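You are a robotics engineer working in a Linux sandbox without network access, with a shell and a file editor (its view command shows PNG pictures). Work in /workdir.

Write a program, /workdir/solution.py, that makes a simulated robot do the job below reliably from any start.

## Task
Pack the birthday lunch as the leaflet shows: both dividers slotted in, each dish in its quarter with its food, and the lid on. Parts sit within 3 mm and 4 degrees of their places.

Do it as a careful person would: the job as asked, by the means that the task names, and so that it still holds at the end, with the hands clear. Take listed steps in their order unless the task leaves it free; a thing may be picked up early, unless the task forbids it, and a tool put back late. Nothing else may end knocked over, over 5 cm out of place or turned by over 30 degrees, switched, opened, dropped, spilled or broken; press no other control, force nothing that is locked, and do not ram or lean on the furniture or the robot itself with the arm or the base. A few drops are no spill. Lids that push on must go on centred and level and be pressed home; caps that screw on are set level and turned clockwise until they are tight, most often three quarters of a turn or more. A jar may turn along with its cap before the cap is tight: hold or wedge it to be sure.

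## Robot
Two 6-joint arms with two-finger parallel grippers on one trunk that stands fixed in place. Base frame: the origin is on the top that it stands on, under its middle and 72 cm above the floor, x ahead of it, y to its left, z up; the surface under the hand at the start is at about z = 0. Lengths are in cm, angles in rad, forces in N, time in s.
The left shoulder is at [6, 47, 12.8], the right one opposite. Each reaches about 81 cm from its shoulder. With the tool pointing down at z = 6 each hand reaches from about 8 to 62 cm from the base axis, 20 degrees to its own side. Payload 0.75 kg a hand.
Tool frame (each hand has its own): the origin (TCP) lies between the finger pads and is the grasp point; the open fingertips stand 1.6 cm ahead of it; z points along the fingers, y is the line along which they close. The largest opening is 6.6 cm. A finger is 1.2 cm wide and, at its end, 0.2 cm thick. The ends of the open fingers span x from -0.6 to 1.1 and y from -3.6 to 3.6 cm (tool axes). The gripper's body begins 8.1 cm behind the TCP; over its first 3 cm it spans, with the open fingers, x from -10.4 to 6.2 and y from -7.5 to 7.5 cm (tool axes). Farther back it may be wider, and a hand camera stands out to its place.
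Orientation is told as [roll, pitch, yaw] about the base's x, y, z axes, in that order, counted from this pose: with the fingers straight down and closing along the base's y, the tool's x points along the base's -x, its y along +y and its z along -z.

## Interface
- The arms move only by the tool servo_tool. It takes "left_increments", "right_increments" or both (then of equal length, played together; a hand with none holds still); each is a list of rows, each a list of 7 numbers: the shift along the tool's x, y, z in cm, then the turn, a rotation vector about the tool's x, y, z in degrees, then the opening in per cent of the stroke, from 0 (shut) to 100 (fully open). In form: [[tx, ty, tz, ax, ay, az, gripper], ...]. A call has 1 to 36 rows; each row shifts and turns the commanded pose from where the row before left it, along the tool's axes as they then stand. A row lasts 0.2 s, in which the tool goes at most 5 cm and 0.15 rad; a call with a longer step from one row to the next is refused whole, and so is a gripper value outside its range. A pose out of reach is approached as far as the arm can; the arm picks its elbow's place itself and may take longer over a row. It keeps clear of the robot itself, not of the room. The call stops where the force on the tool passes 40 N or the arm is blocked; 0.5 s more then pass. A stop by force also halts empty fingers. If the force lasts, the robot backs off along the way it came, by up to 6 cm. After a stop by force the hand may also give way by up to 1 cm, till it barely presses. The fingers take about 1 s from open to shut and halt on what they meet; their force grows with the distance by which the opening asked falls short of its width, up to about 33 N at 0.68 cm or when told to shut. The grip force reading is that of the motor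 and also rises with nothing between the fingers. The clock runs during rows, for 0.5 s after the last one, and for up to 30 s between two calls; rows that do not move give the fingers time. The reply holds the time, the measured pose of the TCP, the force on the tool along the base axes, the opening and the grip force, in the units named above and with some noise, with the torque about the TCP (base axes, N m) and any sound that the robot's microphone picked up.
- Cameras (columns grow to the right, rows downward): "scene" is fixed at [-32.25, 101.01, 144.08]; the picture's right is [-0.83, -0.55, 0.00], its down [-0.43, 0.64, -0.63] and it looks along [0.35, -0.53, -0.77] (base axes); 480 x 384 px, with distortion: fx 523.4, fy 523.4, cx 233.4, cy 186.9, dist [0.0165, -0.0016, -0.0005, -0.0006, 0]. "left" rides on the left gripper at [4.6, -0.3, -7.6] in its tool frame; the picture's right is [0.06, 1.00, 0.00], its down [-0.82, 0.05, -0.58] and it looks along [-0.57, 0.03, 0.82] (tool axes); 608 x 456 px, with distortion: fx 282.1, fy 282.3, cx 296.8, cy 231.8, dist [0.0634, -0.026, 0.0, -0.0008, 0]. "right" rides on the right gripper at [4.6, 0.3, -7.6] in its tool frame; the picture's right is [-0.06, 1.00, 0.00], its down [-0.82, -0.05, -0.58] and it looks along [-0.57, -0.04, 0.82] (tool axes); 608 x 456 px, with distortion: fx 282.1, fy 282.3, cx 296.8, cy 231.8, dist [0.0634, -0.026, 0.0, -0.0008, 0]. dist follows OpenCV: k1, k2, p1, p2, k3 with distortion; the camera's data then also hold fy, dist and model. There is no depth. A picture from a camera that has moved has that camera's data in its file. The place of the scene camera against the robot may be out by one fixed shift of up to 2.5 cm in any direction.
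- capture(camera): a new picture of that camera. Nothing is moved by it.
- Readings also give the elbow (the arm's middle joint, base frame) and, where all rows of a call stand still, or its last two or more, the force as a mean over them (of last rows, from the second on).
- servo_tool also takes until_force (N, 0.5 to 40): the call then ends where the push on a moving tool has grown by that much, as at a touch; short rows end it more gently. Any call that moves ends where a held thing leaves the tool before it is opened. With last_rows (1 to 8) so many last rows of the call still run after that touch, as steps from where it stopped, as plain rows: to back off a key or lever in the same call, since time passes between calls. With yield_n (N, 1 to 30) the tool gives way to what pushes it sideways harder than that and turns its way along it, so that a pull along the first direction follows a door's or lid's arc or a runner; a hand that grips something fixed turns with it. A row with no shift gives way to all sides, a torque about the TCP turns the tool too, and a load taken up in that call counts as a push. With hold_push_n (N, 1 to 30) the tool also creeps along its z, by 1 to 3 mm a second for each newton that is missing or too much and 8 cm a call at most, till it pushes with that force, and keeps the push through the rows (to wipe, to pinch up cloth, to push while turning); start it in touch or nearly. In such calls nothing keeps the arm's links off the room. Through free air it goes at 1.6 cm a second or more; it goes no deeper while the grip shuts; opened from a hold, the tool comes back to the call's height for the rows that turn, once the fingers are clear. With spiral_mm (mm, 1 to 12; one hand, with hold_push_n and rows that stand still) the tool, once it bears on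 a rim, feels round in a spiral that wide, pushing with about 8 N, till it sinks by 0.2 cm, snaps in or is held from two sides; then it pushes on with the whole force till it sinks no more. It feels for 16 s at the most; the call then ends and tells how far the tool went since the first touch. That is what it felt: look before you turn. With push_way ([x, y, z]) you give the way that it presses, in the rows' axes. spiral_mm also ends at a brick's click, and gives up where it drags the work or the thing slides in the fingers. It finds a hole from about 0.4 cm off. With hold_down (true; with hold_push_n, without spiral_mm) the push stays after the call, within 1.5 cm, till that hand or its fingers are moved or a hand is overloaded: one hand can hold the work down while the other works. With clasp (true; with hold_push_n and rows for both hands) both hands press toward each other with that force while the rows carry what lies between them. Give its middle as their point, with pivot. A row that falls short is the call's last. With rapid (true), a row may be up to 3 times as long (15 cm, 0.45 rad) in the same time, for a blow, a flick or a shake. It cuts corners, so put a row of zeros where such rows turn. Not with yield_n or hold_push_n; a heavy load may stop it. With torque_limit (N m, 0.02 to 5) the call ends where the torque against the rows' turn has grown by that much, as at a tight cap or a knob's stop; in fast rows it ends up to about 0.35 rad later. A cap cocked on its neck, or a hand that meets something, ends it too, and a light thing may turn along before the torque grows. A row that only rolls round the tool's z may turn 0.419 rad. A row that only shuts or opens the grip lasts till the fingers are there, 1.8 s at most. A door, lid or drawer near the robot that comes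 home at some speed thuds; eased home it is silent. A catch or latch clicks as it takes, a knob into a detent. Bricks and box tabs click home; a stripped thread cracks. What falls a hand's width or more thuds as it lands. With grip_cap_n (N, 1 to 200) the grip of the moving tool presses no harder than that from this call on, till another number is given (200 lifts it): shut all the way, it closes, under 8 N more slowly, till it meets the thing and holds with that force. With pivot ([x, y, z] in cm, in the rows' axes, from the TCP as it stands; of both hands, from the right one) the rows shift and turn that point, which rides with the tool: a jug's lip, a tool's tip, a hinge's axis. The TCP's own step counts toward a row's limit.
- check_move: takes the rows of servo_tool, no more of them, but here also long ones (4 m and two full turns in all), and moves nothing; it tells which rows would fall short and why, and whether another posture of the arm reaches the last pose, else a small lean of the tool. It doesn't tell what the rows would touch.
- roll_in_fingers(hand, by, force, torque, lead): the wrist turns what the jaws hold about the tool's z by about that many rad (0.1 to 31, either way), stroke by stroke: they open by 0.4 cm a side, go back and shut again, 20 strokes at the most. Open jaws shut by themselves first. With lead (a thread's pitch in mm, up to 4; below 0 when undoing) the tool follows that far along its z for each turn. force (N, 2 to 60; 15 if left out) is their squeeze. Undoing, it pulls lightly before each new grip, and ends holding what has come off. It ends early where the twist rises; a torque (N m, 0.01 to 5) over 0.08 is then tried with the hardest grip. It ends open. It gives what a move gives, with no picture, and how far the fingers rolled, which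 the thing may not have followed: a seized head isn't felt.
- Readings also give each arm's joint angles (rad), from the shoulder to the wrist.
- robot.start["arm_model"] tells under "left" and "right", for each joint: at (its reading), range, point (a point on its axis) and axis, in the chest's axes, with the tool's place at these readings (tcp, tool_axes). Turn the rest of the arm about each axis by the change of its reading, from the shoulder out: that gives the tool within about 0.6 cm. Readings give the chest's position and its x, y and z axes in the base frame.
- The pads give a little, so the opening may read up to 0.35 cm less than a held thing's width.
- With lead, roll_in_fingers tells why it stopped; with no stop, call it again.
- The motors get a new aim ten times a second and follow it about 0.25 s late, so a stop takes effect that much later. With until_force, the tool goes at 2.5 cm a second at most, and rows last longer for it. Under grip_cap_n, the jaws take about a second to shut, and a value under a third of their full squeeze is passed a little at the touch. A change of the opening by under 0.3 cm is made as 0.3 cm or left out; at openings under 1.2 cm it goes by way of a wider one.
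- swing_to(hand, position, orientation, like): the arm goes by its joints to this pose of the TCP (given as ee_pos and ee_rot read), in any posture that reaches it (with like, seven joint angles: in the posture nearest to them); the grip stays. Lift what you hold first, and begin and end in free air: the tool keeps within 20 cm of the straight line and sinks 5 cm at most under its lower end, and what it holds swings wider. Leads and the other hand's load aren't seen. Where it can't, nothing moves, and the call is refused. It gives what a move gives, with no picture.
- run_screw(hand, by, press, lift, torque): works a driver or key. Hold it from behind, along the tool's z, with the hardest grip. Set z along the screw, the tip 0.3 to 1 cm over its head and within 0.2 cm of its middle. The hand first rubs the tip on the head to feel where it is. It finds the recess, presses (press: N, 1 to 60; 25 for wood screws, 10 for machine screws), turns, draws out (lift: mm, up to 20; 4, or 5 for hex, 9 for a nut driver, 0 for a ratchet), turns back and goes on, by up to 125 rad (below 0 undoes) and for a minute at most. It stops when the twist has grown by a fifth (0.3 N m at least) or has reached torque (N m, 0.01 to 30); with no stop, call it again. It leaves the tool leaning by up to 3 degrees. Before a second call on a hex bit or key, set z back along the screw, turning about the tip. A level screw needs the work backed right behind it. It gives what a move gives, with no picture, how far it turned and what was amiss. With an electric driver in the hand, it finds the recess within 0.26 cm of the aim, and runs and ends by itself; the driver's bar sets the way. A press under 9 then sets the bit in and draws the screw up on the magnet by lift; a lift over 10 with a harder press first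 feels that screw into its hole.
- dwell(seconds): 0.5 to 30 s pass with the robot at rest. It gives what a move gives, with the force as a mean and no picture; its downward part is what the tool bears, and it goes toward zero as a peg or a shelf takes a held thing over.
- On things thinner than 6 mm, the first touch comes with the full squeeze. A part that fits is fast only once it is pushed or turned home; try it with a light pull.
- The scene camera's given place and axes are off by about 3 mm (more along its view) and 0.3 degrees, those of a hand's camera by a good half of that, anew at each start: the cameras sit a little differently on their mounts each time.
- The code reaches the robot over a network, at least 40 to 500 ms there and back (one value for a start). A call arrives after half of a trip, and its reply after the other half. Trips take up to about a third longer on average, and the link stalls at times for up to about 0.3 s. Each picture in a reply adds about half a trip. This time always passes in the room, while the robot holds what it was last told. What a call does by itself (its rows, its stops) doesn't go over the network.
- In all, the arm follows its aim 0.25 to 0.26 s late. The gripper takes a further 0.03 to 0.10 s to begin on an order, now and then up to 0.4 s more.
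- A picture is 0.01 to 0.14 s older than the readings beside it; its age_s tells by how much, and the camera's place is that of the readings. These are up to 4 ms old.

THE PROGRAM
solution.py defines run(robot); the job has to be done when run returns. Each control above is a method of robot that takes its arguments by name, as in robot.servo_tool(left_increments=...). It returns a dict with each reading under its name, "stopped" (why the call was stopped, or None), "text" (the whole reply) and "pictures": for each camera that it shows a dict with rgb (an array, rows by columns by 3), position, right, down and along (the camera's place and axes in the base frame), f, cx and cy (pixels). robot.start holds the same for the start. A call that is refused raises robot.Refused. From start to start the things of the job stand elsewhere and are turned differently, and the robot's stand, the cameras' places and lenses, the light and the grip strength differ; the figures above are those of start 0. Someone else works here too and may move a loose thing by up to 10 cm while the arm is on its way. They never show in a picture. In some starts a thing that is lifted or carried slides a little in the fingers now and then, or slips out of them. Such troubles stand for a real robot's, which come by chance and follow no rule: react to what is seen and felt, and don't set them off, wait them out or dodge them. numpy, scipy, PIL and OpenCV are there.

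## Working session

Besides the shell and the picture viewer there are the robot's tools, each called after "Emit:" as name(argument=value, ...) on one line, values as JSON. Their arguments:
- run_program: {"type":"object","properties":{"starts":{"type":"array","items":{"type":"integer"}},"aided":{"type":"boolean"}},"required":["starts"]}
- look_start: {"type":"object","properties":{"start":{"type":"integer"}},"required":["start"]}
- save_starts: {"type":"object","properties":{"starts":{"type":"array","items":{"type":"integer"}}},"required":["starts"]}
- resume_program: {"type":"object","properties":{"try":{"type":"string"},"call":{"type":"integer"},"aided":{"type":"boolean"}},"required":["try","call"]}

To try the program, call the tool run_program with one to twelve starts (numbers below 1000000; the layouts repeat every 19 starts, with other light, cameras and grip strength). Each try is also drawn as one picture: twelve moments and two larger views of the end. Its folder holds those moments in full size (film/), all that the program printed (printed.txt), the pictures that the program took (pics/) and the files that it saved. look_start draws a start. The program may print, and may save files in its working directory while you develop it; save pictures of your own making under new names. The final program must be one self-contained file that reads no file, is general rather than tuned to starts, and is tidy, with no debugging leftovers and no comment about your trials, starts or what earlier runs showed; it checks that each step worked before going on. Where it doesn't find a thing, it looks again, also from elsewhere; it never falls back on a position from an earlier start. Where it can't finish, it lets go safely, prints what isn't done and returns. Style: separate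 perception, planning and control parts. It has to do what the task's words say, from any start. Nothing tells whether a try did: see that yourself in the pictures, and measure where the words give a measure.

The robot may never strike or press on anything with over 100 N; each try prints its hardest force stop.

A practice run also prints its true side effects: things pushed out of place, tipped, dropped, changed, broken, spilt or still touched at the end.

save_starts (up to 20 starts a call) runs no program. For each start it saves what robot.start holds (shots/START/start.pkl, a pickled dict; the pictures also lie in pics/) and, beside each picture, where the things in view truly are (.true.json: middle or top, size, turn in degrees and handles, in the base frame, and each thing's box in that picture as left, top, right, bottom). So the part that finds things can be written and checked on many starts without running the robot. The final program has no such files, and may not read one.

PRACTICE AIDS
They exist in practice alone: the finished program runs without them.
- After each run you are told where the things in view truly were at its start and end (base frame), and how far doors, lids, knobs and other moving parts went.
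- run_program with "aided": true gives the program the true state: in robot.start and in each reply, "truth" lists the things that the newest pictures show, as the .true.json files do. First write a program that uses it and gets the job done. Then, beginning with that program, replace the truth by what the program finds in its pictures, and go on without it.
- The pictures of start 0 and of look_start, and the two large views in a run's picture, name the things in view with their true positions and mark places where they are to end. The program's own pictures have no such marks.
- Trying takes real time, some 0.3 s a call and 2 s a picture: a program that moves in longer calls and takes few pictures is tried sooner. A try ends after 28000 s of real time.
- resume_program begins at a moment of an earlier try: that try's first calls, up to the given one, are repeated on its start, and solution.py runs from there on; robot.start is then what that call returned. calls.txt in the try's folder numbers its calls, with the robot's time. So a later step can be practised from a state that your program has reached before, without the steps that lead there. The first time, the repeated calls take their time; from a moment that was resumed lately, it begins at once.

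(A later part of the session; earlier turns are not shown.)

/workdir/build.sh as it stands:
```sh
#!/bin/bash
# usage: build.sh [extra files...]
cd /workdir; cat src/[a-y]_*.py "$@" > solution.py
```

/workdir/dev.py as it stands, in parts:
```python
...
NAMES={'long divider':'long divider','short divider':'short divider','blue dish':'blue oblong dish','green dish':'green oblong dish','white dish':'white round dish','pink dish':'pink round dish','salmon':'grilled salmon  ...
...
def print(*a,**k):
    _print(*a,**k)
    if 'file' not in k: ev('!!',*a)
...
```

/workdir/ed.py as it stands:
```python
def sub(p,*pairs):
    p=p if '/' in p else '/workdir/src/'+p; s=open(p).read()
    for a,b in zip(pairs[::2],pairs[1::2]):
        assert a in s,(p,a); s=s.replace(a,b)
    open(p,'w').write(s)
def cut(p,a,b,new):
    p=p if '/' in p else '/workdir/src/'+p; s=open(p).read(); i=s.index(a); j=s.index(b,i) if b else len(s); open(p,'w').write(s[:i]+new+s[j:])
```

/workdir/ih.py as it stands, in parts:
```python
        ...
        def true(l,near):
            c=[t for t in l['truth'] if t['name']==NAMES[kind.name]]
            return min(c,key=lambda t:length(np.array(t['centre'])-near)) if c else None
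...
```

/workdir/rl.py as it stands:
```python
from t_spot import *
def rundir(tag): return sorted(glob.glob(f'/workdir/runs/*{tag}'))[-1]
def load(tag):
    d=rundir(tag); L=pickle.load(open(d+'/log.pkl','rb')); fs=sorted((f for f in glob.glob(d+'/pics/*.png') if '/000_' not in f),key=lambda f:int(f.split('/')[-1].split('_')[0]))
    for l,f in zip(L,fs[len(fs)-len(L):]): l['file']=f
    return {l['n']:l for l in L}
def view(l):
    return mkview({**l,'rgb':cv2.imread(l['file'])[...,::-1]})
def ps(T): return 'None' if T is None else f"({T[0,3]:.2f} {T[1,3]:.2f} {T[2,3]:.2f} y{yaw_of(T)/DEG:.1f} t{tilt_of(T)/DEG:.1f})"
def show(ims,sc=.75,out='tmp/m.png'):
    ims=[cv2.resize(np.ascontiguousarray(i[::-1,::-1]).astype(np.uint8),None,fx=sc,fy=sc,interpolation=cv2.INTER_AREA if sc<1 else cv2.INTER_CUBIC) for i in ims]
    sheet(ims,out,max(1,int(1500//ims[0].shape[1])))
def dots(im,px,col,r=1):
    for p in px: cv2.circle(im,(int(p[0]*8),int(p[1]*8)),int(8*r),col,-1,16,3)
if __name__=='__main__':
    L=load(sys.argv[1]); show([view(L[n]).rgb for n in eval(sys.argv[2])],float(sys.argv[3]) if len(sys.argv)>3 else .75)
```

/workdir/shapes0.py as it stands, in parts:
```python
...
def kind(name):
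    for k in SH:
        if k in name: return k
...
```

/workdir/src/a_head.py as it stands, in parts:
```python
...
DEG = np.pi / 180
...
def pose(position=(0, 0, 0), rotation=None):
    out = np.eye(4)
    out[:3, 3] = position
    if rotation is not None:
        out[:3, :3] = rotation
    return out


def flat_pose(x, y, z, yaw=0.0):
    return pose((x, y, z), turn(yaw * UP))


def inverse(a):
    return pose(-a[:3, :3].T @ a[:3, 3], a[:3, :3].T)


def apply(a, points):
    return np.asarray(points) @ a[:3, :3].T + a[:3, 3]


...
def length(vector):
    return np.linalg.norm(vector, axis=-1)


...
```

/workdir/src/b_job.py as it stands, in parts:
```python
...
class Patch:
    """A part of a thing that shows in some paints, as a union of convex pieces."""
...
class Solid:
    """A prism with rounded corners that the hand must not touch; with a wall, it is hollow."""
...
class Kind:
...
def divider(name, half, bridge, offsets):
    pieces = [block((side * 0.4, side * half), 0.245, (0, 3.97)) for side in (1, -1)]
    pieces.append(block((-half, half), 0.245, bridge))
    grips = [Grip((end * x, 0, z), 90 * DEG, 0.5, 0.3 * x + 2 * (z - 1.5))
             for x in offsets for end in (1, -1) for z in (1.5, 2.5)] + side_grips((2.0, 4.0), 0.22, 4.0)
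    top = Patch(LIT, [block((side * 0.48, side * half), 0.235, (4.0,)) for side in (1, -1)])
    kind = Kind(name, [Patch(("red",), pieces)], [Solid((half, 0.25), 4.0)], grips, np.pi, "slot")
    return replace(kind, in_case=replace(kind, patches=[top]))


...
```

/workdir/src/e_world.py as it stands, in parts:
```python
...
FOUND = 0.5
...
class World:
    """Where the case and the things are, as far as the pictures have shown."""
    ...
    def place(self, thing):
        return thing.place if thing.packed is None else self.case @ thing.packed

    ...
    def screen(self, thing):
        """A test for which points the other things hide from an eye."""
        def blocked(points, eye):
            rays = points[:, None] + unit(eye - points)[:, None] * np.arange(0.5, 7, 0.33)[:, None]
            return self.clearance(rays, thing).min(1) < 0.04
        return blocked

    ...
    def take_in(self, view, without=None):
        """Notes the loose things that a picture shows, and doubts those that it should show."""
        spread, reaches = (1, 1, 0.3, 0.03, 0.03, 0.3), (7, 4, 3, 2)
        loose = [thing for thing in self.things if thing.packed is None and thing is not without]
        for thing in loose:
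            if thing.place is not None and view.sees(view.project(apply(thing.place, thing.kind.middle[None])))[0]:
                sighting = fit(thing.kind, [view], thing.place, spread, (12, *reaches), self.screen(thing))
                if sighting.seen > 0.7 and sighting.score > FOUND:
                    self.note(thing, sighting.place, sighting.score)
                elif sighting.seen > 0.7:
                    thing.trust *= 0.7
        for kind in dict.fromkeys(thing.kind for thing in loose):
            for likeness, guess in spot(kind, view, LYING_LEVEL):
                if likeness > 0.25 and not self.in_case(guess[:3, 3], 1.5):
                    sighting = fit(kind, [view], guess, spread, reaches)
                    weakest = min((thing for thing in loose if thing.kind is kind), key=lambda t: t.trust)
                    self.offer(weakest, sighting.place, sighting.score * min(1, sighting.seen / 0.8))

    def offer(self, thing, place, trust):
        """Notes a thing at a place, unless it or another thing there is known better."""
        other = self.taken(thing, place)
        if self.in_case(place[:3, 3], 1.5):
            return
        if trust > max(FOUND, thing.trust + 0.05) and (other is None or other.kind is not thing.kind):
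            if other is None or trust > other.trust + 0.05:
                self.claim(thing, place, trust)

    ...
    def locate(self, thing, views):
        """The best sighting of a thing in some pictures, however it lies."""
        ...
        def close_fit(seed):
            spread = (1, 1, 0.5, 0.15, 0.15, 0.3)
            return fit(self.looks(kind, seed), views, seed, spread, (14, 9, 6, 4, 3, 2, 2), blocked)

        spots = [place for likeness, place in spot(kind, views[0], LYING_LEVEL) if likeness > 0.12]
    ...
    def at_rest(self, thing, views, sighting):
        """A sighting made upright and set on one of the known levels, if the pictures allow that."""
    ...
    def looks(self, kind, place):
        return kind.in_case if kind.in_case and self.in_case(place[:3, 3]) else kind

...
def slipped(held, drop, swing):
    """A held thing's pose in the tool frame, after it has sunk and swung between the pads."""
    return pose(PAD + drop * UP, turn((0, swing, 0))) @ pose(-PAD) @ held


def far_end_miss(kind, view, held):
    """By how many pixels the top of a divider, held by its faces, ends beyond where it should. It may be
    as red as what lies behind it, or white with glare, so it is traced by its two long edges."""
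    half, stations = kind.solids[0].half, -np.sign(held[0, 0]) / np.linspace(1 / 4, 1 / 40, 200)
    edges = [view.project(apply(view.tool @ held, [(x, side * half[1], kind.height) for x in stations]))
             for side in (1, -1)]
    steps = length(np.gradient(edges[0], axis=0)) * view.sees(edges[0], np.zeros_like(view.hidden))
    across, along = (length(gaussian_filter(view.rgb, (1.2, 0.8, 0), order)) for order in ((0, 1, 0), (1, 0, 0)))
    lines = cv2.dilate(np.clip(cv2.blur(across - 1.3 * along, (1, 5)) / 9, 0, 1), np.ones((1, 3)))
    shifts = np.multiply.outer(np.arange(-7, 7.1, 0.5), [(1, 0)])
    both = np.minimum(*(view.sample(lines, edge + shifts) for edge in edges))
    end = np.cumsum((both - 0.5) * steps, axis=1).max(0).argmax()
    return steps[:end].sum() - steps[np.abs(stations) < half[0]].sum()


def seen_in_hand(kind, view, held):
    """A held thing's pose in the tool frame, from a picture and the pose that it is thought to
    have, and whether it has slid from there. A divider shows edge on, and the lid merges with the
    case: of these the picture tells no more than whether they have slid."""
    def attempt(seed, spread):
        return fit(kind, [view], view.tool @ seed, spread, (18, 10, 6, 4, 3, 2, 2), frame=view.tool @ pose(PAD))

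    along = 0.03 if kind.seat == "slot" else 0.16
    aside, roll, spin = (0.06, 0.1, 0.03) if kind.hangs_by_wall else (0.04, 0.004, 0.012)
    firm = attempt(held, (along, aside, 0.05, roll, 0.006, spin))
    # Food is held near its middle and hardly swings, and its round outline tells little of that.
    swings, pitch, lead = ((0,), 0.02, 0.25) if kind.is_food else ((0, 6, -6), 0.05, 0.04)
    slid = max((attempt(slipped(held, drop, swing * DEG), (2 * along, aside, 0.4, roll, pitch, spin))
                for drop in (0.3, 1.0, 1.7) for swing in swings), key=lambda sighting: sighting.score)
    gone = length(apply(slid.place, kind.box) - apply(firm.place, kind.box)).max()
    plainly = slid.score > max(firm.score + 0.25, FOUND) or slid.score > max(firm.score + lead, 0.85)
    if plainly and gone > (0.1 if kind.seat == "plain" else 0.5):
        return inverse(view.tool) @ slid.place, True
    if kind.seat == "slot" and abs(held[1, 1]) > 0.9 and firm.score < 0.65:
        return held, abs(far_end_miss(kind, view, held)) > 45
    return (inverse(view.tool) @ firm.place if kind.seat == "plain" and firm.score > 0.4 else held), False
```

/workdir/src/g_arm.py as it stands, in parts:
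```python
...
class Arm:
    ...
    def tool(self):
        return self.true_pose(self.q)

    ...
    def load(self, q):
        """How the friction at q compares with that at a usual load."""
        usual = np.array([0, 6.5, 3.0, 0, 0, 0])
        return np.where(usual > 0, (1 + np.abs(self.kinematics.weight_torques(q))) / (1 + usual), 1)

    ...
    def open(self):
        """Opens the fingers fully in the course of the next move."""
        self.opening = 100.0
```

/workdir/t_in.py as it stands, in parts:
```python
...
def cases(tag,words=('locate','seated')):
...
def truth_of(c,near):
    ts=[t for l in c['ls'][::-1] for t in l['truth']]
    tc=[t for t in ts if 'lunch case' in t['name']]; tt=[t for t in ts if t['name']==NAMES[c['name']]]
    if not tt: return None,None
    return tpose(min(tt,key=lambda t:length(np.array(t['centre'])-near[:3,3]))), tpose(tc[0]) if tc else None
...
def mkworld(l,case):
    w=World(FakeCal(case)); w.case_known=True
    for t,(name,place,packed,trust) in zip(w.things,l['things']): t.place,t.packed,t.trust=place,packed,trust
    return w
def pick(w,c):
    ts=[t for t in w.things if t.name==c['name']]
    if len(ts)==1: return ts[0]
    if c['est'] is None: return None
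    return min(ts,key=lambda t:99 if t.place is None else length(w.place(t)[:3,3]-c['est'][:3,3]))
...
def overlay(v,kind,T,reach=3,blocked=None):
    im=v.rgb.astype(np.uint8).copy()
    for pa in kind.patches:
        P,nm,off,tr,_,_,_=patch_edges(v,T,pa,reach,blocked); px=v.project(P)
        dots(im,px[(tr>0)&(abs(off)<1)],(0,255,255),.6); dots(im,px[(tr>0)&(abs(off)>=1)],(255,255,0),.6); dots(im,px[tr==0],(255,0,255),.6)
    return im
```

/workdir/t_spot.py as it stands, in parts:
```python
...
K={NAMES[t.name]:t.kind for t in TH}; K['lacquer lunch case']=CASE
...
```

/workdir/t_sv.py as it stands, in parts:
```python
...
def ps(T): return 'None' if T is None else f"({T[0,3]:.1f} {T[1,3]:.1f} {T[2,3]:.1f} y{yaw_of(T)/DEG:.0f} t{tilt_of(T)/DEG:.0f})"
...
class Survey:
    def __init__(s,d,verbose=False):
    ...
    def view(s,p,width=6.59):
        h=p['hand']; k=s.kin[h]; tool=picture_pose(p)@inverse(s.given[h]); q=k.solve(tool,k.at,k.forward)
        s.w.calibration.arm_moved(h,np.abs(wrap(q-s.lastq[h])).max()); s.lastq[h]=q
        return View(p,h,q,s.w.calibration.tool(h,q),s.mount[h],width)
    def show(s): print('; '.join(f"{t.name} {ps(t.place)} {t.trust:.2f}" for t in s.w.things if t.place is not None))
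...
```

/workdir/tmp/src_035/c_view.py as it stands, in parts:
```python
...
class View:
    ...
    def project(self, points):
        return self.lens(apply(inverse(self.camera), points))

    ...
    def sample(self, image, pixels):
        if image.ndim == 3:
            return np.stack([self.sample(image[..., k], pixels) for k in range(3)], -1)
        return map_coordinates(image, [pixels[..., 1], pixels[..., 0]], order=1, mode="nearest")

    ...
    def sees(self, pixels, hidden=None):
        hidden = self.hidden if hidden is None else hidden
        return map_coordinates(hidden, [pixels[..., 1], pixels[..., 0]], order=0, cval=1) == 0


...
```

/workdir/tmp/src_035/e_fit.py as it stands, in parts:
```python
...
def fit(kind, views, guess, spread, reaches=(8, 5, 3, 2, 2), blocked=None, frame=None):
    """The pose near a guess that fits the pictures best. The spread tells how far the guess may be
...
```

View /workdir/tmp/m.png

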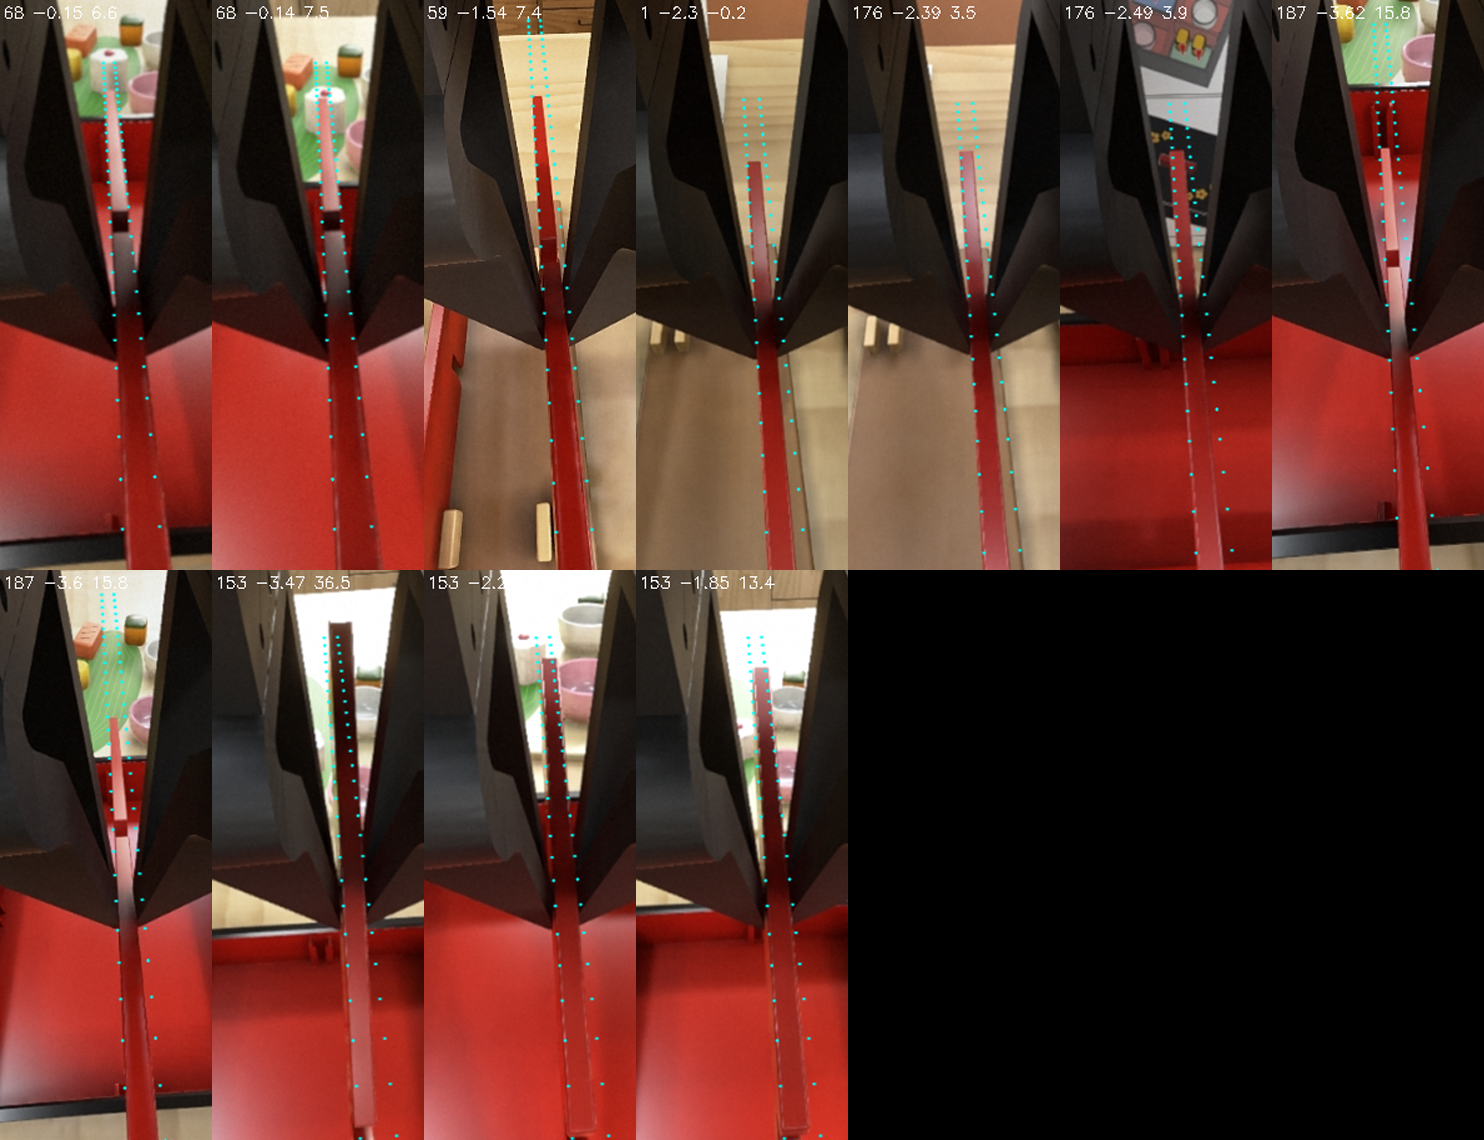

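```bash
cd /workdir && cat > tmp/c4.py <<'E'
from t_in import *
import time
S=pickle.load(open('/workdir/tmp/divset.pkl','rb'))
def lines_of(view):
    across, along = (length(gaussian_filter(view.rgb, (1.2, 0.8, 0), order)) for order in ((0, 1, 0), (1, 0, 0)))
    return cv2.dilate(np.clip(cv2.blur(across - 1.3 * along, (1, 5)) / 9, 0, 1), np.ones((1, 3)))
def ev(kind,view,held,lines):
    half=kind.solids[0].half
    st=np.linspace(-half[0],half[0],90)
    edges=[view.project(apply(view.tool@held,[(x,s*half[1],kind.height) for x in st])) for s in (1,-1)]
    inside=view.sees(edges[0],np.zeros_like(view.hidden))
    steps=(length(np.gradient(edges[0],axis=0)))[inside]; edges=[e[inside] for e in edges]
    if not inside.any(): return 0
    sh=np.array([(a+b*(edges[0][:,1]/228-1)) for a in np.arange(-7,7.1,1) for b in (-3,-1.5,0,1.5,3)])[...,None]*(1,0)
    both=np.minimum(*(view.sample(lines,e+sh) for e in edges))
    return ((both-.3)*steps).sum(1).max()
R=[]; t0=time.time()
H=[(d,s) for d in (0,.4,.8,1.2,1.6,2,2.5) for s in (0,3,-3,7,-7,13,-13,20,-20,30,-30)]
for e in S:
    v=view(e); k=K[e['load']]; ln=lines_of(v)
    if abs(e['held'][1,1])<.9: continue
    E_=np.array([ev(k,v,slipped(e['held'],d,s*DEG),ln) for d,s in H])
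    R.append((e['d'],e['n'],e['load'],e['dz'],e['dt'],E_))
print((time.time()-t0)/len(S))
pickle.dump((H,R),open('/workdir/tmp/divev.pkl','wb'))
E
./py tmp/c4.py; cat > tmp/c5.py <<'E'
import pickle,numpy as np
H,R=pickle.load(open('/workdir/tmp/divev.pkl','rb')); H=np.array(H)
near=(H[:,0]<.5)&(abs(H[:,1])<4)
rows=[]
for d,n,name,dz,dt,E in R:
    k=np.argmax(np.where(near,-1e9,E)); rows.append((E[k]-E[near].max(),d,n,name[:5],dz,dt,round(E[0]),round(E[near].max()),round(E[k]),H[k]))
rows.sort(key=lambda r:-r[0])
for r in rows[:34]: print(round(r[0]),*r[1:])
print('missed:')
for r in rows[34:]:
    if r[4]<-.6 or abs(r[5])>3: print(round(r[0]),*r[1:])
print(np.percentile([r[6] for r in rows],[0,1,5,25,50,75]))
E
./py tmp/c5.py
```

```text
0.08491662500509575
219 048_start153 55 long  -3.47 36.5 29 55 273 [  1.2 -30. ]
160 047_start187 52 long  -3.62 15.8 26 91 251 [2.5 0. ]
136 047_start187 55 long  -3.6 15.8 2 86 223 [2.5 7. ]
88 047_start176 89 short -2.49 3.9 13 81 169 [1.6 0. ]
56 044_start1 84 short -2.3 -0.2 131 149 205 [2. 0.]
40 047_start176 87 short -2.39 3.5 163 176 216 [ 2.5 -7. ]
27 048_start153 59 long  -2.22 17.3 142 192 219 [  1.6 -13. ]
13 030_start59 52 long  -1.54 7.4 226 252 265 [2. 3.]
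13 024_start39 50 long  -0.09 4.8 254 265 278 [ 0. -7.]
12 027_start56 67 long  -0.13 4.9 234 244 256 [ 0.4 -7. ]
12 035_start141 57 long  0.19 0.6 263 271 282 [ 0. -7.]
11 024_start44 54 long  0.75 -0.5 200 200 211 [ 0. -7.]
11 034_start118 54 long  -0.07 0.8 260 260 271 [ 0.4 -7. ]
11 047_start181 111 short -0.01 -0.2 256 256 267 [ 0. -7.]
10 024_start44 62 long  0.71 -0.1 198 198 208 [ 0. -7.]
10 048_start153 67 long  -1.85 13.4 182 223 233 [ 0.8 -3. ]
9 027_start68 53 long  -0.19 -0.3 198 198 207 [0. 7.]
8 035_start141 53 long  0.18 0.5 265 277 285 [ 0.4 -7. ]
8 034_start126 81 short -0.02 -0.3 254 260 268 [  0.4 -20. ]
8 035_start151 53 long  -0.07 -0.2 224 225 233 [ 0.8 -7. ]
7 027_start68 62 long  -0.14 7.5 234 234 241 [0. 7.]
7 035_start141 50 long  0.04 -0.6 298 302 308 [ 0. -7.]
6 024_start46 99 short -0.03 -0.4 264 265 271 [ 0.4 -7. ]
6 048_start153 105 long  -0.06 -0.5 250 258 264 [ 0. -7.]
6 046_start169 87 short -0.01 -0.3 252 252 258 [ 0.4 -7. ]
6 048_start187 54 long  -0.04 -0.2 268 268 274 [ 0.4 -7. ]
6 033_start1 103 long  0.04 -0.3 309 310 316 [ 0.8 -7. ]
5 047_start178 103 short -0.04 -0.3 211 221 226 [ 0.8 -7. ]
5 027_start66 57 long  -0.09 0.3 269 269 274 [ 0.4 -7. ]
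5 047_start182 85 short 0.07 0.4 262 265 270 [ 0.4 -7. ]
5 024_start54 83 short 0.01 -0.2 243 243 248 [ 0.4 -7. ]
5 027_start56 134 short -0.04 0.7 240 241 247 [ 0.4 -7. ]
5 024_start40 130 short -0.02 -0.4 248 248 253 [  0.4 -13. ]
5 035_start141 97 short 0.1 -0.3 219 223 228 [ 0. -7.]
missed:
3 035_start134 56 long  -0.22 3.6 202 226 229 [ 0.8 -7. ]
3 027_start68 50 long  -0.15 6.6 212 212 215 [0. 7.]
2 047_start176 92 short -0.65 3.2 200 201 204 [ 0.8 -7. ]
0 044_start8 54 long  0.01 -3.3 299 304 303 [ 1.2 -7. ]
-3 024_start39 52 long  -0.11 3.8 217 244 241 [  1.2 -13. ]
-8 024_start40 59 long  -0.37 4.4 270 278 269 [0. 7.]
-8 024_start39 55 long  -0.09 3.9 226 249 241 [ 0.4 -7. ]
-12 035_start134 59 long  -0.25 3.5 167 185 173 [  0.4 -13. ]
[  2.   147.76 199.6  235.   255.   273.  ]
```

```bash
cd /workdir && cat > tmp/c6.py <<'E'
from t_in import *
import time
S=pickle.load(open('/workdir/tmp/divset.pkl','rb'))
def lines_of(view):
    across, along = (length(gaussian_filter(view.rgb, (1.2, 0.8, 0), order)) for order in ((0, 1, 0), (1, 0, 0)))
    g=cv2.blur(across - 1.3 * along, (1, 5))
    return np.clip(g/np.maximum(cv2.dilate(g,np.ones((1,7))),4),0,1)
def ev(kind,view,held,lines):
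    half=kind.solids[0].half
    st=np.linspace(-half[0],half[0],90)
    edges=[view.project(apply(view.tool@held,[(x,s*half[1],kind.height) for x in st])) for s in (1,-1)]
    steps=length(np.gradient(edges[0],axis=0))*view.sees(edges[0],np.zeros_like(view.hidden))
    sh=np.array([(a+b*(edges[0][:,1]/228-1)) for a in np.arange(-7,7.1,1) for b in (-3,-2,-1,0,1,2,3)])[...,None]*(1,0)
    both=np.minimum(*(view.sample(lines,e+sh) for e in edges))
    return ((both-.25)*steps).sum(1).max()
R=[]; t0=time.time()
H=[(d,s) for d in (0,.4,.8,1.2,1.6,2,2.5) for s in (0,3,-3,7,-7,13,-13,20,-20,30,-30)]
for e in S:
    v=view(e); k=K[e['load']]; ln=lines_of(v)
    if abs(e['held'][1,1])<.9: continue
    E_=np.array([ev(k,v,slipped(e['held'],d,s*DEG),ln) for d,s in H])
    R.append((e['d'],e['n'],e['load'],e['dz'],e['dt'],E_))
print((time.time()-t0)/len(S))
pickle.dump((H,R),open('/workdir/tmp/divev2.pkl','wb'))
E
./py tmp/c6.py; cat > tmp/c5.py <<'E'
import pickle,numpy as np,sys
for f in('divev','divev2'):
  H,R=pickle.load(open(f'/workdir/tmp/{f}.pkl','rb')); H=np.array(H)
  near=(H[:,0]<.1)&(abs(H[:,1])<4); far=(H[:,0]>1)
  rows=[]
  for d,n,name,dz,dt,E in R:
    k=np.argmax(np.where(far,E,-1e9)); rows.append((E[k]-E[near].max(),d,n,name[:5],dz,dt,round(E[0]),round(E[near].max()),round(E[k]),H[k]))
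  rows.sort(key=lambda r:-r[0])
  for r in rows[:18]: print(round(r[0]),*r[1:])
  print('missed:')
  for r in rows[18:]:
    if r[4]<-.6: print(round(r[0]),*r[1:])
  print(np.percentile([r[6] for r in rows],[0,1,5,25,50,75]))
E
./py tmp/c5.py
```

```text
0.12280548241601061
221 048_start153 55 long  -3.47 36.5 29 52 273 [  1.2 -30. ]
220 047_start187 52 long  -3.62 15.8 26 31 251 [2.5 0. ]
196 047_start187 55 long  -3.6 15.8 2 27 223 [2.5 7. ]
152 047_start176 89 short -2.49 3.9 13 17 169 [1.6 0. ]
60 044_start1 84 short -2.3 -0.2 131 145 205 [2. 0.]
44 047_start176 87 short -2.39 3.5 163 172 216 [ 2.5 -7. ]
40 048_start153 59 long  -2.22 17.3 142 179 219 [  1.6 -13. ]
27 030_start59 52 long  -1.54 7.4 226 238 265 [2. 3.]
12 048_start153 67 long  -1.85 13.4 182 219 231 [1.2 0. ]
2 048_start177 55 long  0.03 -0.4 213 213 216 [ 1.2 -7. ]
2 044_start8 54 long  0.01 -3.3 299 301 303 [ 1.2 -7. ]
1 034_start122 58 long  -0.15 1.6 293 293 293 [  1.2 -13. ]
0 048_start134 53 long  -0.16 -0.5 255 258 258 [ 1.2 -7. ]
0 033_start1 103 long  0.04 -0.3 309 309 309 [  1.6 -13. ]
0 035_start141 50 long  0.04 -0.6 298 302 302 [  1.2 -13. ]
0 034_start123 52 long  0.05 -0.1 280 280 280 [ 1.2 -7. ]
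-1 047_start178 100 short -0.05 -0.2 174 178 177 [  1.2 -13. ]
-1 024_start39 50 long  -0.09 4.8 254 265 264 [ 1.2 -7. ]
missed:
-3 047_start176 92 short -0.65 3.2 200 201 198 [ 1.2 -7. ]
[  2.   147.76 199.6  235.   255.   273.  ]
189 047_start176 89 short -2.49 3.9 -58 -52 137 [ 2. -7.]
185 047_start187 55 long  -3.6 15.8 -49 -47 138 [ 2.5 13. ]
174 048_start153 55 long  -3.47 36.5 -41 -35 139 [  1.2 -30. ]
173 030_start59 52 long  -1.54 7.4 7 19 191 [1.2 7. ]
142 047_start187 52 long  -3.62 15.8 -30 -30 112 [ 2.5 13. ]
139 044_start1 84 short -2.3 -0.2 10 12 152 [2. 0.]
111 047_start176 87 short -2.39 3.5 35 64 175 [ 2. -7.]
40 048_start153 67 long  -1.85 13.4 54 85 125 [  1.2 -13. ]
35 048_start153 59 long  -2.22 17.3 57 67 102 [  1.6 -20. ]
2 035_start138 88 short -0.04 -0.1 92 92 95 [  1.2 -13. ]
2 034_start123 52 long  0.05 -0.1 177 177 178 [ 1.2 -7. ]
0 048_start134 55 long  -0.04 0.7 126 126 126 [  1.2 -13. ]
-10 044_start3 61 long  -0.01 -0.4 179 179 168 [ 1.2 -7. ]
-11 048_start177 55 long  0.03 -0.4 132 136 125 [ 1.2 -7. ]
-13 027_start58 87 short -0.09 -0.2 123 130 117 [  1.2 -13. ]
-17 024_start44 88 long  0.24 0.5 87 87 71 [ 1.2 -7. ]
-19 047_start184 140 short -0.1 0.5 114 118 99 [ 1.2 -7. ]
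-19 047_start176 122 short -0.15 -0.4 95 116 96 [  1.2 -13. ]
missed:
-61 047_start176 92 short -0.65 3.2 134 154 93 [1.2 7. ]
[-58.   18.  102.6 138.  161.  190. ]
```

```bash
cd /workdir && cat > tmp/e.py <<'E'
from ed import *
s=open('src/e_world.py').read()
a=s.index('def far_end_miss'); b=s.index('def seen_in_hand')
s=s[:a]+'''def top_has_sunk(kind, view, held):
    """Whether the top of a divider, held by its faces, lies deeper than it should. It may be as red
    as what lies behind it, or white with glare, so it is traced by its two long edges."""
    across, along = (length(gaussian_filter(view.rgb, (1.2, 0.8, 0), order)) for order in ((0, 1, 0), (1, 0, 0)))
    strength = cv2.blur(across - 1.3 * along, (1, 5))
    lines = np.clip(strength / np.maximum(cv2.dilate(strength, np.ones((1, 7))), 4), 0, 1)
    x, y = kind.solids[0].half
    top = np.linspace([(-x, y, kind.height), (-x, -y, kind.height)], [(x, y, kind.height), (x, -y, kind.height)], 90)
    leeway = np.array(list(itertools.product(range(-7, 8), range(-3, 4))))

    def evidence(drop, swing):
        """Along how many pixels both edges show, less a share of those along which they should."""
        edges = view.project(apply(view.tool @ slipped(held, drop, swing * DEG), top))
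        steps = length(np.gradient(edges[:, 0], axis=0)) * view.sees(edges[:, 0], np.zeros_like(view.hidden))
        shifts = leeway[:, :1] + leeway[:, 1:] * (edges[:, 0, 1] / view.centre[1] - 1)
        both = view.sample(lines, edges + shifts[..., None, None] * (1, 0)).min(2)
        return ((both - 0.25) @ steps).max()

    sunk = itertools.product((1.2, 1.6, 2.0, 2.5), (0, 3, -3, 7, -7, 13, -13, 20, -20, 30, -30))
    return max(itertools.starmap(evidence, sunk)) > max(evidence(0, swing) for swing in (0, 3, -3)) + 18


'''+s[b:]
s=s.replace('''    if kind.seat == "slot" and abs(held[1, 1]) > 0.9 and firm.score < 0.65:
        return held, abs(far_end_miss(kind, view, held)) > 45
''','''    if kind.seat == "slot" and abs(held[1, 1]) > 0.9:
        return held, top_has_sunk(kind, view, held)
''')
open('src/e_world.py','w').write(s)
E
./py tmp/e.py && ./build.sh && cat crops.py | head -12; cat > tmp/c7.py <<'E'
from t_in import *
import solution,time
S=pickle.load(open('/workdir/tmp/divset.pkl','rb'))
for paints in (('red',),('red','pink')):
    t0=time.time(); print(paints)
    for n in ('long divider','short divider'): K[n].patches[0].paints=paints
    for e in S:
        v=view(e); k=K[e['load']]
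        h,sl=seen_in_hand(k,v,e['held'])
        if sl or e['dz']<-.6: print(e['d'],e['n'],e['load'],e['dz'],e['dt'],sl,'fit' if h is not e['held'] else '')
    print((time.time()-t0)/len(S))
E
./py tmp/c7.py
```

```text
import sys,pickle
for f in 'a_head b_job c_view d_calib e_fit e_world f_kin f_plan'.split(): exec(open(f'/workdir/src/{f}.py').read())
np.set_printoptions(precision=2,suppress=True,linewidth=200)
def mkview(l): return View(dict(rgb=l['rgb'],f=l['f'][0],fy=l['f'][1],cx=l['c'][0],cy=l['c'][1],dist=l['dist']),l.get('hand'),l.get('q'),l['tool'],l['mount'],l['width'])
def tpose(t): return flat_pose(t['centre'][0],t['centre'][1],t['foot_top_z'][0],t['yaw']*DEG)
def crop(v,p,r=3.0,size=300,img=None):
    c=v.project(np.array(p,float)); R=r*282/length(v.eye-p)*1.05; s=size/2/R
    M=np.array([[-s,0,size/2+s*c[0]],[0,-s,size/2+s*c[1]]])
    return cv2.warpAffine((v.rgb if img is None else img).astype(np.uint8),M,(size,size),flags=cv2.INTER_CUBIC),M
def sheet(ims,out,cols):
    h=max(i.shape[0] for i in ims); w=max(i.shape[1] for i in ims)
    W=np.zeros((h*((len(ims)+cols-1)//cols),w*min(cols,len(ims)),3),np.uint8)
('red',)
030_start59 52 long divider -1.54 7.4 True fit
044_start1 84 short divider -2.3 -0.2 True fit
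044_start11 51 long divider -0.12 0.6 True fit
044_start8 51 long divider 0.0 -0.4 True fit
047_start176 87 short divider -2.39 3.5 True 
047_start176 89 short divider -2.49 3.9 True fit
047_start176 92 short divider -0.65 3.2 False 
047_start187 52 long divider -3.62 15.8 True 
047_start187 55 long divider -3.6 15.8 True 
048_start153 55 long divider -3.47 36.5 True 
048_start153 59 long divider -2.22 17.3 True 
048_start153 67 long divider -1.85 13.4 True fit
0.485256440603911
('red', 'pink')
024_start39 50 long divider -0.09 4.8 True fit
027_start56 92 long divider -0.01 -0.2 True fit
027_start68 53 long divider -0.19 -0.3 True fit
030_start59 52 long divider -1.54 7.4 True fit
044_start1 84 short divider -2.3 -0.2 True fit
047_start176 87 short divider -2.39 3.5 True fit
047_start176 89 short divider -2.49 3.9 True fit
047_start176 92 short divider -0.65 3.2 False 
047_start187 52 long divider -3.62 15.8 True 
047_start187 55 long divider -3.6 15.8 True 
048_start153 55 long divider -3.47 36.5 True 
048_start153 59 long divider -2.22 17.3 True fit
048_start153 67 long divider -1.85 13.4 True fit
0.4786189256319359
```

```bash
cd /workdir && grep -n "top_has_sunk" src/*.py && cat > tmp/c5.py <<'E'
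import pickle,numpy as np,sys
H,R=pickle.load(open('/workdir/tmp/divev2.pkl','rb')); H=np.array(H)
for lim,nearsw in ((.7,4),(.7,8),(.3,4)):
  near=(H[:,0]<.1)&(abs(H[:,1])<nearsw); far=(H[:,0]>lim)
  rows=[]
  for d,n,name,dz,dt,E in R:
    k=np.argmax(np.where(far,E,-1e9)); rows.append((E[k]-E[near].max(),d,n,name[:5],dz,dt,round(E[0]),round(E[near].max()),round(E[k]),H[k]))
  rows.sort(key=lambda r:-r[0]); print(lim,nearsw)
  for r in rows[6:17]: print('  ',round(r[0]),*r[1:])
E
./py tmp/c5.py
```

```text
src/e_world.py:274:def top_has_sunk(kind, view, held):
src/e_world.py:315:        return held, top_has_sunk(kind, view, held)
0.7 4
   111 047_start176 87 short -2.39 3.5 35 64 175 [ 2. -7.]
   54 048_start153 59 long  -2.22 17.3 57 67 121 [  0.8 -13. ]
   40 048_start153 67 long  -1.85 13.4 54 85 125 [  1.2 -13. ]
   20 047_start184 103 long  -0.1 -0.4 168 172 192 [ 0.8 -3. ]
   19 048_start153 53 long  -0.12 -0.1 145 146 165 [ 0.8 -3. ]
   11 044_start10 52 long  -0.08 0.3 156 156 167 [ 0.8 -3. ]
   6 048_start177 55 long  0.03 -0.4 132 136 142 [  0.8 -13. ]
   3 035_start139 54 long  -0.13 0.5 118 135 138 [0.8 0. ]
   2 035_start138 88 short -0.04 -0.1 92 92 95 [  1.2 -13. ]
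   2 034_start123 52 long  0.05 -0.1 177 177 178 [ 1.2 -7. ]
   1 030_start62 54 long  0.02 -0.5 125 126 126 [ 0.8 -3. ]
0.7 8
   111 047_start176 87 short -2.39 3.5 35 64 175 [ 2. -7.]
   52 048_start153 59 long  -2.22 17.3 57 69 121 [  0.8 -13. ]
   31 048_start153 67 long  -1.85 13.4 54 94 125 [  1.2 -13. ]
   20 047_start184 103 long  -0.1 -0.4 168 172 192 [ 0.8 -3. ]
   19 048_start153 53 long  -0.12 -0.1 145 146 165 [ 0.8 -3. ]
   11 044_start10 52 long  -0.08 0.3 156 156 167 [ 0.8 -3. ]
   6 048_start177 55 long  0.03 -0.4 132 136 142 [  0.8 -13. ]
   2 034_start123 52 long  0.05 -0.1 177 177 178 [ 1.2 -7. ]
   1 030_start62 54 long  0.02 -0.5 125 126 126 [ 0.8 -3. ]
   0 048_start134 55 long  -0.04 0.7 126 126 126 [  1.2 -13. ]
   -3 024_start44 116 short -0.14 -0.3 115 121 118 [  0.8 -13. ]
0.3 4
   111 047_start176 87 short -2.39 3.5 35 64 175 [ 2. -7.]
   55 048_start153 59 long  -2.22 17.3 57 67 122 [  0.4 -13. ]
   51 035_start139 54 long  -0.13 0.5 118 135 186 [0.4 0. ]
   48 024_start40 59 long  -0.37 4.4 93 139 187 [0.4 7. ]
   42 048_start153 67 long  -1.85 13.4 54 85 127 [ 0.4 -3. ]
   40 048_start153 53 long  -0.12 -0.1 145 146 186 [ 0.4 -3. ]
   37 047_start177 53 long  -0.03 -0.1 162 176 213 [ 0.4 -3. ]
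   35 027_start68 62 long  -0.14 7.5 112 119 154 [ 0.4 13. ]
   33 027_start68 53 long  -0.19 -0.3 101 101 134 [ 0.4 13. ]
   30 047_start177 62 long  -0.02 -0.7 167 192 222 [0.4 0. ]
   30 047_start184 103 long  -0.1 -0.4 168 172 202 [0.4 0. ]
```

```bash
cd /workdir && cat > tmp/e.py <<'E'
from ed import *
sub('src/e_world.py','''    if kind.seat == "slot" and abs(held[1, 1]) > 0.9:
        return held, top_has_sunk(kind, view, held)
''','')
sub('src/e_world.py','''    along = 0.03 if kind.seat == "slot" else 0.16
    aside, roll''','''    if kind.seat == "slot" and abs(held[1, 1]) > 0.9:
        return held, top_has_sunk(kind, view, held)
    along = 0.03 if kind.seat == "slot" else 0.16
    aside, roll''')
E
./py tmp/e.py; cat > tmp/c8.py <<'E'
from t_in import *
import os
out=[]
for d in sorted(glob.glob('/workdir/runs/*')):
    tag=os.path.basename(d)
    if not os.path.exists(d+'/log.pkl') or tag[:3] not in('027','030','034','035','044','047','048'): continue
    try: cs=cases(tag,('locate',))
    except Exception as e: continue
    for c in cs:
        if 'divider' not in c['name'] or not all('tool' in l and l.get('truth') for l in c['ls']): continue
        w=mkworld(c['ls'][1],c['case']); t=pick(w,c)
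        if t.place is None or t.packed is not None: continue
        T,C=truth_of(c,t.place)
        if T is None or length(T[:2,3]-t.place[:2,3])>3: continue
        c['T']=T; c['tag']=tag; out.append(c)
print(len(out))
res={}
for paints in (('red',),('red','pink')):
    r=[]
    for c in out:
        w=mkworld(c['ls'][1],c['case']); t=pick(w,c)
        for th in w.things[:2]: th.kind.patches[0].paints=paints
        vs=[view(l) for l in c['ls']]
        s=fit(t.kind,vs,t.place,(1,1,.5,.15,.15,.3),(14,9,6,4,3,2,2),w.screen(t))
        s2=w.at_rest(t,vs,s)
        twin=[o for o in w.things[:2] if o is not t][0].kind
        tw=max(fit(twin,vs,s2.place@pose((a,0,0)),(1,1,.5,.15,.15,.3),(9,6,4,3,2,2),w.screen(t)).score for a in (-2.2,0,2.2))
        e=inverse(c['T'])@s2.place
        r.append((s.score,tw,e[0,3],e[1,3],e[2,3],'long' in c['name'],c['T'][2,3]<.3))
    res[paints]=r=np.array(r)
    print(paints,'score pct',np.percentile(r[:,0],[0,2,5,25,50]),'bare',np.sort(r[r[:,6]>0,0]))
    print('  err med abs',np.median(abs(r[:,2:5]),0),'90',np.percentile(abs(r[:,2:5]),90,0))
    for lg in (1,0): print('  own-twin',lg,np.percentile((r[:,0]-r[:,1])[r[:,5]==lg],[0,2,5,25,50,100]))
pickle.dump((out,res),open('/workdir/tmp/divloc.pkl','wb'))
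E
timeout 570 ./py tmp/c8.py
```

```text
155
('red',) score pct [0.43 0.53 0.65 0.72 0.74] bare [0.43 0.43 0.53 0.53 0.59 0.6  0.65 0.66 0.76 0.77 0.81 0.83]
  err med abs [0.18 0.15 0.01] 90 [0.79 0.47 0.01]
  own-twin 1 [-0.09 -0.02  0.07  0.11  0.13  0.21]
  own-twin 0 [-0.04  0.05  0.16  0.19  0.21  0.28]
('red', 'pink') score pct [0.52 0.7  0.75 0.81 0.84] bare [0.52 0.65 0.71 0.74 0.76 0.77 0.79 0.81 0.81 0.81 0.81 0.83]
  err med abs [0.18 0.15 0.01] 90 [0.75 0.46 0.02]
  own-twin 1 [-0.05  0.03  0.07  0.12  0.14  0.23]
  own-twin 0 [0.01 0.15 0.19 0.24 0.26 0.34]
```

```bash
cd /workdir && cat > tmp/e.py <<'E'
from ed import *
sub('src/b_job.py','''kind = Kind(name, [Patch(("red",), pieces)], [Solid((half, 0.25), 4.0)], grips, np.pi, "slot")''',
'''glossy = Patch(("red", "pink"), pieces)
    kind = Kind(name, [glossy], [Solid((half, 0.25), 4.0)], grips, np.pi, "slot")''')
sub('src/e_world.py','''                    sighting = fit(kind, [view], guess, spread, reaches)
''','''                    sighting = self.told_apart(kind, [view], fit(kind, [view], guess, spread, reaches))
''')
sub('src/e_world.py','''            return fit(self.looks(kind, seed), views, seed, spread, (14, 9, 6, 4, 3, 2, 2), blocked)
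''','''            sighting = fit(self.looks(kind, seed), views, seed, spread, (14, 9, 6, 4, 3, 2, 2), blocked)
            return self.told_apart(kind, views, sighting)
''')
sub('src/e_world.py','''    def offer(self, thing, place, trust):''','''    def told_apart(self, kind, views, sighting):
        """A sighting, marked down if it is that of one divider and the other one fits there better."""
        for twin in (thing.kind for thing in self.things if thing.kind is not kind):
            if twin.seat == kind.seat == "slot" and sighting.score > FOUND - 0.05:
                rival = max(fit(twin, views, sighting.place @ pose((along, 0, 0)), (1, 1, 0.3, 0.03, 0.03, 0.1)).score
                            for along in (-2.2, 0, 2.2))
                sighting.score -= 3 * max(rival - sighting.score, 0)
        return sighting

    def offer(self, thing, place, trust):''')
E
./py tmp/e.py; cat t_sv.py; cat > tmp/c9.py <<'E'
from t_in import *
L=load('048_start179')
w=mkworld(L[84],L[84]['case']); t=w.things[0]; t.upset=True
s=w.locate(t,[view(L[82]),view(L[84])]); print('84',s and (ps(s.place),s.score,s.seen))
w=mkworld(L[88],L[88]['case']); t=w.things[0]; t.last=flat_pose(11.5,-5.3,0,-2.09); t.upset=True
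for th in w.things: th.origin=th.place
v=view(L[88]); w.take_in(v,t); print([(x.name,ps(x.place),round(x.trust,2)) for x in w.things[:2]])
s=w.locate(t,[v]); print('88',s and (ps(s.place),s.score,s.seen))
# the wrong belief: is it rejected on a close look?
w=mkworld(L[92],L[92]['case']); t=w.things[0]; t.upset=True
s=w.locate(t,[view(L[90]),view(L[92])]); print('92',s and (ps(s.place),s.score,s.seen))
E
./py tmp/c9.py
```

```text
# replays the opening survey of a clean run from its saved pictures
from t_spot import *
import json,os
exec(open("src/g_arm.py").read())
from PIL import Image
def pics(d):
    out=[]
    for f in sorted(glob.glob(d+'/pics/*.png')):
        if 'scene' in f: continue
        p=json.load(open(f[:-4]+'.json')); p['rgb']=np.array(Image.open(f).convert('RGB')); p['n']=int(os.path.basename(f)[:3]); p['hand']='left' if 'left' in f else 'right'
        out.append(p)
    return out
def ps(T): return 'None' if T is None else f"({T[0,3]:.1f} {T[1,3]:.1f} {T[2,3]:.1f} y{yaw_of(T)/DEG:.0f} t{tilt_of(T)/DEG:.0f})"
ST=pickle.load(open('shots/0/start.pkl','rb'))
class Survey:
    def __init__(s,d,verbose=False):
        s.kin={h:Kinematics(ST['arm_model'][h],np.array(ST['chest position'])) for h in SIDES}
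        s.w=w=World(Calibration(s.kin)); s.P=P=pics(d)[2:]
        s.given={h:inverse(read_pose(ST,h))@picture_pose(ST['pictures'][h]) for h in SIDES}; s.mount=dict(s.given); s.lastq={h:s.kin[h].at for h in SIDES}
        views=[]
        for k,h in enumerate(SIDES):
            own=[s.view(p) for p in P[3*k:3*k+3]]
            s.mount[h]=measure_mount(own)
            for v in own: v.remount(s.mount[h])
            views+=own
        w.find_case(views)
        s.reg=[w.register(s.view(p)) for p in P[6:12]]
        for v in views:
            v.tool=w.calibration.tool(v.hand,v.q); w.take_in(v)
            if verbose: s.show()
    def view(s,p,width=6.59):
        h=p['hand']; k=s.kin[h]; tool=picture_pose(p)@inverse(s.given[h]); q=k.solve(tool,k.at,k.forward)
        s.w.calibration.arm_moved(h,np.abs(wrap(q-s.lastq[h])).max()); s.lastq[h]=q
        return View(p,h,q,s.w.calibration.tool(h,q),s.mount[h],width)
    def show(s): print('; '.join(f"{t.name} {ps(t.place)} {t.trust:.2f}" for t in s.w.things if t.place is not None))
if __name__=='__main__':
    s=Survey('runs/'+sys.argv[1],True); print(s.reg,ps(s.w.case))
84 ('(11.60 -5.14 0.00 y-119.1 t0.1)', np.float64(0.7914764227816438), np.float64(0.8053892215568862))
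[('long divider', 'None', 0.0), ('short divider', '(28.00 -9.17 0.97 y-3.1 t0.4)', np.float64(0.94))]
88 ('(11.68 -5.25 0.00 y-119.2 t0.0)', np.float64(0.8421000970752427), np.float64(1.0))
92 None
```

```bash
cd /workdir && cat > tmp/c10.py <<'E'
from t_sv import *
for d in sorted(glob.glob('runs/045_*')+glob.glob('runs/036_*')):
    n=int(d.split('start')[1]); tr={}
    for f in glob.glob(f'shots/{n%19}/pics/*.true.json'):
        j=json.load(open(f)); j=j if isinstance(j,list) else j.get('things',j.get('truth'))
        for t in j: tr[t['name']]=t
    t0=time.time(); s=Survey(d)
    o=[]
    for t in s.w.things:
        if t.place is None: o.append(f'{t.name} NONE'); continue
        T=tr.get(NAMES[t.name])
        if T is None or t.name=='omelette': continue
        e=length(t.place[:2,3]-T['centre'][:2])
        if 'divider' in t.name or e>2: o.append(f'{t.name} {e:.1f} {t.trust:.2f}')
    print(d[5:],f'{time.time()-t0:.0f}s',' | '.join(o),flush=True)
E
timeout 570 ./py tmp/c10.py
```

```text
036_start152 8s long divider 0.4 0.86 | short divider 0.0 0.65 | pumpkin NONE
036_start153 7s long divider NONE | short divider 0.2 0.87
036_start154 8s long divider 0.4 0.83 | short divider 0.3 0.68
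036_start155 7s long divider 0.3 0.87 | short divider 0.3 0.90 | pumpkin NONE
036_start156 7s long divider 1.2 0.86 | short divider NONE
036_start157 7s long divider 0.5 0.86 | short divider 0.3 0.59 | pumpkin NONE
036_start158 7s long divider NONE | short divider 0.2 0.91 | salmon NONE | pumpkin NONE
036_start159 7s long divider 0.9 0.85 | short divider NONE | rice NONE
036_start160 6s long divider 0.2 0.87 | short divider 0.2 0.93 | omelette NONE | pumpkin NONE
036_start161 6s long divider 0.6 0.90 | short divider NONE
036_start162 6s long divider 1.0 0.83 | short divider 7.5 0.65 | omelette NONE
036_start163 6s long divider 0.4 0.89 | short divider 0.4 0.91 | pumpkin NONE
045_start164 7s long divider 0.3 0.79 | short divider 0.1 0.79 | rice NONE
045_start165 7s long divider NONE | short divider 0.3 0.91
045_start166 7s long divider 1.0 0.83 | short divider 1.0 0.83
045_start167 7s long divider 0.4 0.92 | short divider 0.2 0.75
045_start168 7s long divider 1.1 0.85 | short divider 1.2 0.81
045_start169 6s long divider 0.2 0.75 | short divider 0.2 0.89
045_start170 7s long divider NONE | short divider 0.6 0.92
045_start171 8s long divider 0.4 0.82 | short divider 0.5 0.91
045_start172 7s long divider NONE | short divider 0.4 0.86
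045_start173 7s long divider 0.5 0.85 | short divider NONE
045_start174 7s long divider 0.3 0.89 | short divider 0.3 0.90 | omelette NONE | pumpkin NONE
045_start175 7s long divider 1.1 0.85 | short divider 1.4 0.73
```

```bash
cd /workdir && cat > tmp/c11.py <<'E'
from t_sv import *
import crops
mode=sys.argv[1]
G=Survey.__init__.__globals__
_ls=World.__init__.__globals__['leaflet_steps']
def ls():
    ts=_ls()
    if 'r' in mode:
        for t in ts[:2]: t.kind.patches[0].paints=('red',)
    return ts
World.__init__.__globals__['leaflet_steps']=ls
if 'n' in mode: World.told_apart=lambda s,k,v,si:si
res=[]
for d in sorted(glob.glob('runs/045_*')+glob.glob('runs/036_*')):
    n=int(d.split('start')[1]); tr={}
    for f in glob.glob(f'shots/{n%19}/pics/*.true.json'):
        j=json.load(open(f)); j=j if isinstance(j,list) else j.get('things',j.get('truth'))
        for t in j: tr[t['name']]=t
    s=Survey(d); o=[]
    for t in s.w.things[:2]:
        T=tr.get(NAMES[t.name]); o.append('-' if t.place is None else f"{length(t.place[:2,3]-T['centre'][:2]):.1f}")
    res.append(f"{n}:{'/'.join(o)}")
print(mode,' '.join(res))
E
(timeout 560 ./py tmp/c11.py rn & timeout 560 ./py tmp/c11.py pn; wait)
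```

```text
rn 152:0.4/0.0 153:-/0.2 154:0.4/0.3 155:0.3/0.3 156:1.2/- 157:0.3/0.3 158:-/0.2 159:0.9/- 160:0.2/0.2 161:0.6/- 162:1.0/- 163:0.4/0.4 164:0.1/0.1 165:-/- 166:1.1/- 167:0.4/0.2 168:1.1/1.2 169:0.2/- 170:-/0.6 171:0.4/0.1 172:-/0.4 173:0.5/- 174:0.3/0.4 175:1.1/1.2
pn 152:0.4/0.0 153:-/0.2 154:0.4/0.3 155:0.3/0.3 156:1.2/- 157:0.5/0.3 158:-/0.2 159:0.9/- 160:0.2/0.2 161:0.6/- 162:1.0/4.9 163:0.4/0.4 164:0.3/0.1 165:-/0.3 166:1.0/1.0 167:0.4/0.2 168:1.1/1.2 169:0.2/0.2 170:-/0.6 171:0.4/0.5 172:-/0.4 173:0.5/33.1 174:0.3/0.3 175:1.1/1.4
```

```bash
cd /workdir && cat > tmp/c12.py <<'E'
from t_sv import *
from t_in import overlay,show
W=Survey.__init__.__globals__['World']; o=W.offer; ims=[]; cur={}
ti=W.take_in
def take(s,v,without=None): cur['v']=v; ti(s,v,without)
W.take_in=take
def offer(s,t,p,tr):
    b=t.place; o(s,t,p,tr)
    if 'divider' in t.name and t.place is not b: print(t.name,ps(p),round(tr,2)); ims.append(overlay(cur['v'],t.kind,p))
W.offer=offer
s=Survey('runs/036_start162'); show(ims,1.1)
E
./py tmp/c12.py
```

```text
long divider (28.4 -26.4 0.6 y-1 t0) 0.83
short divider (35.1 -25.5 0.6 y-1 t0) 0.65
```

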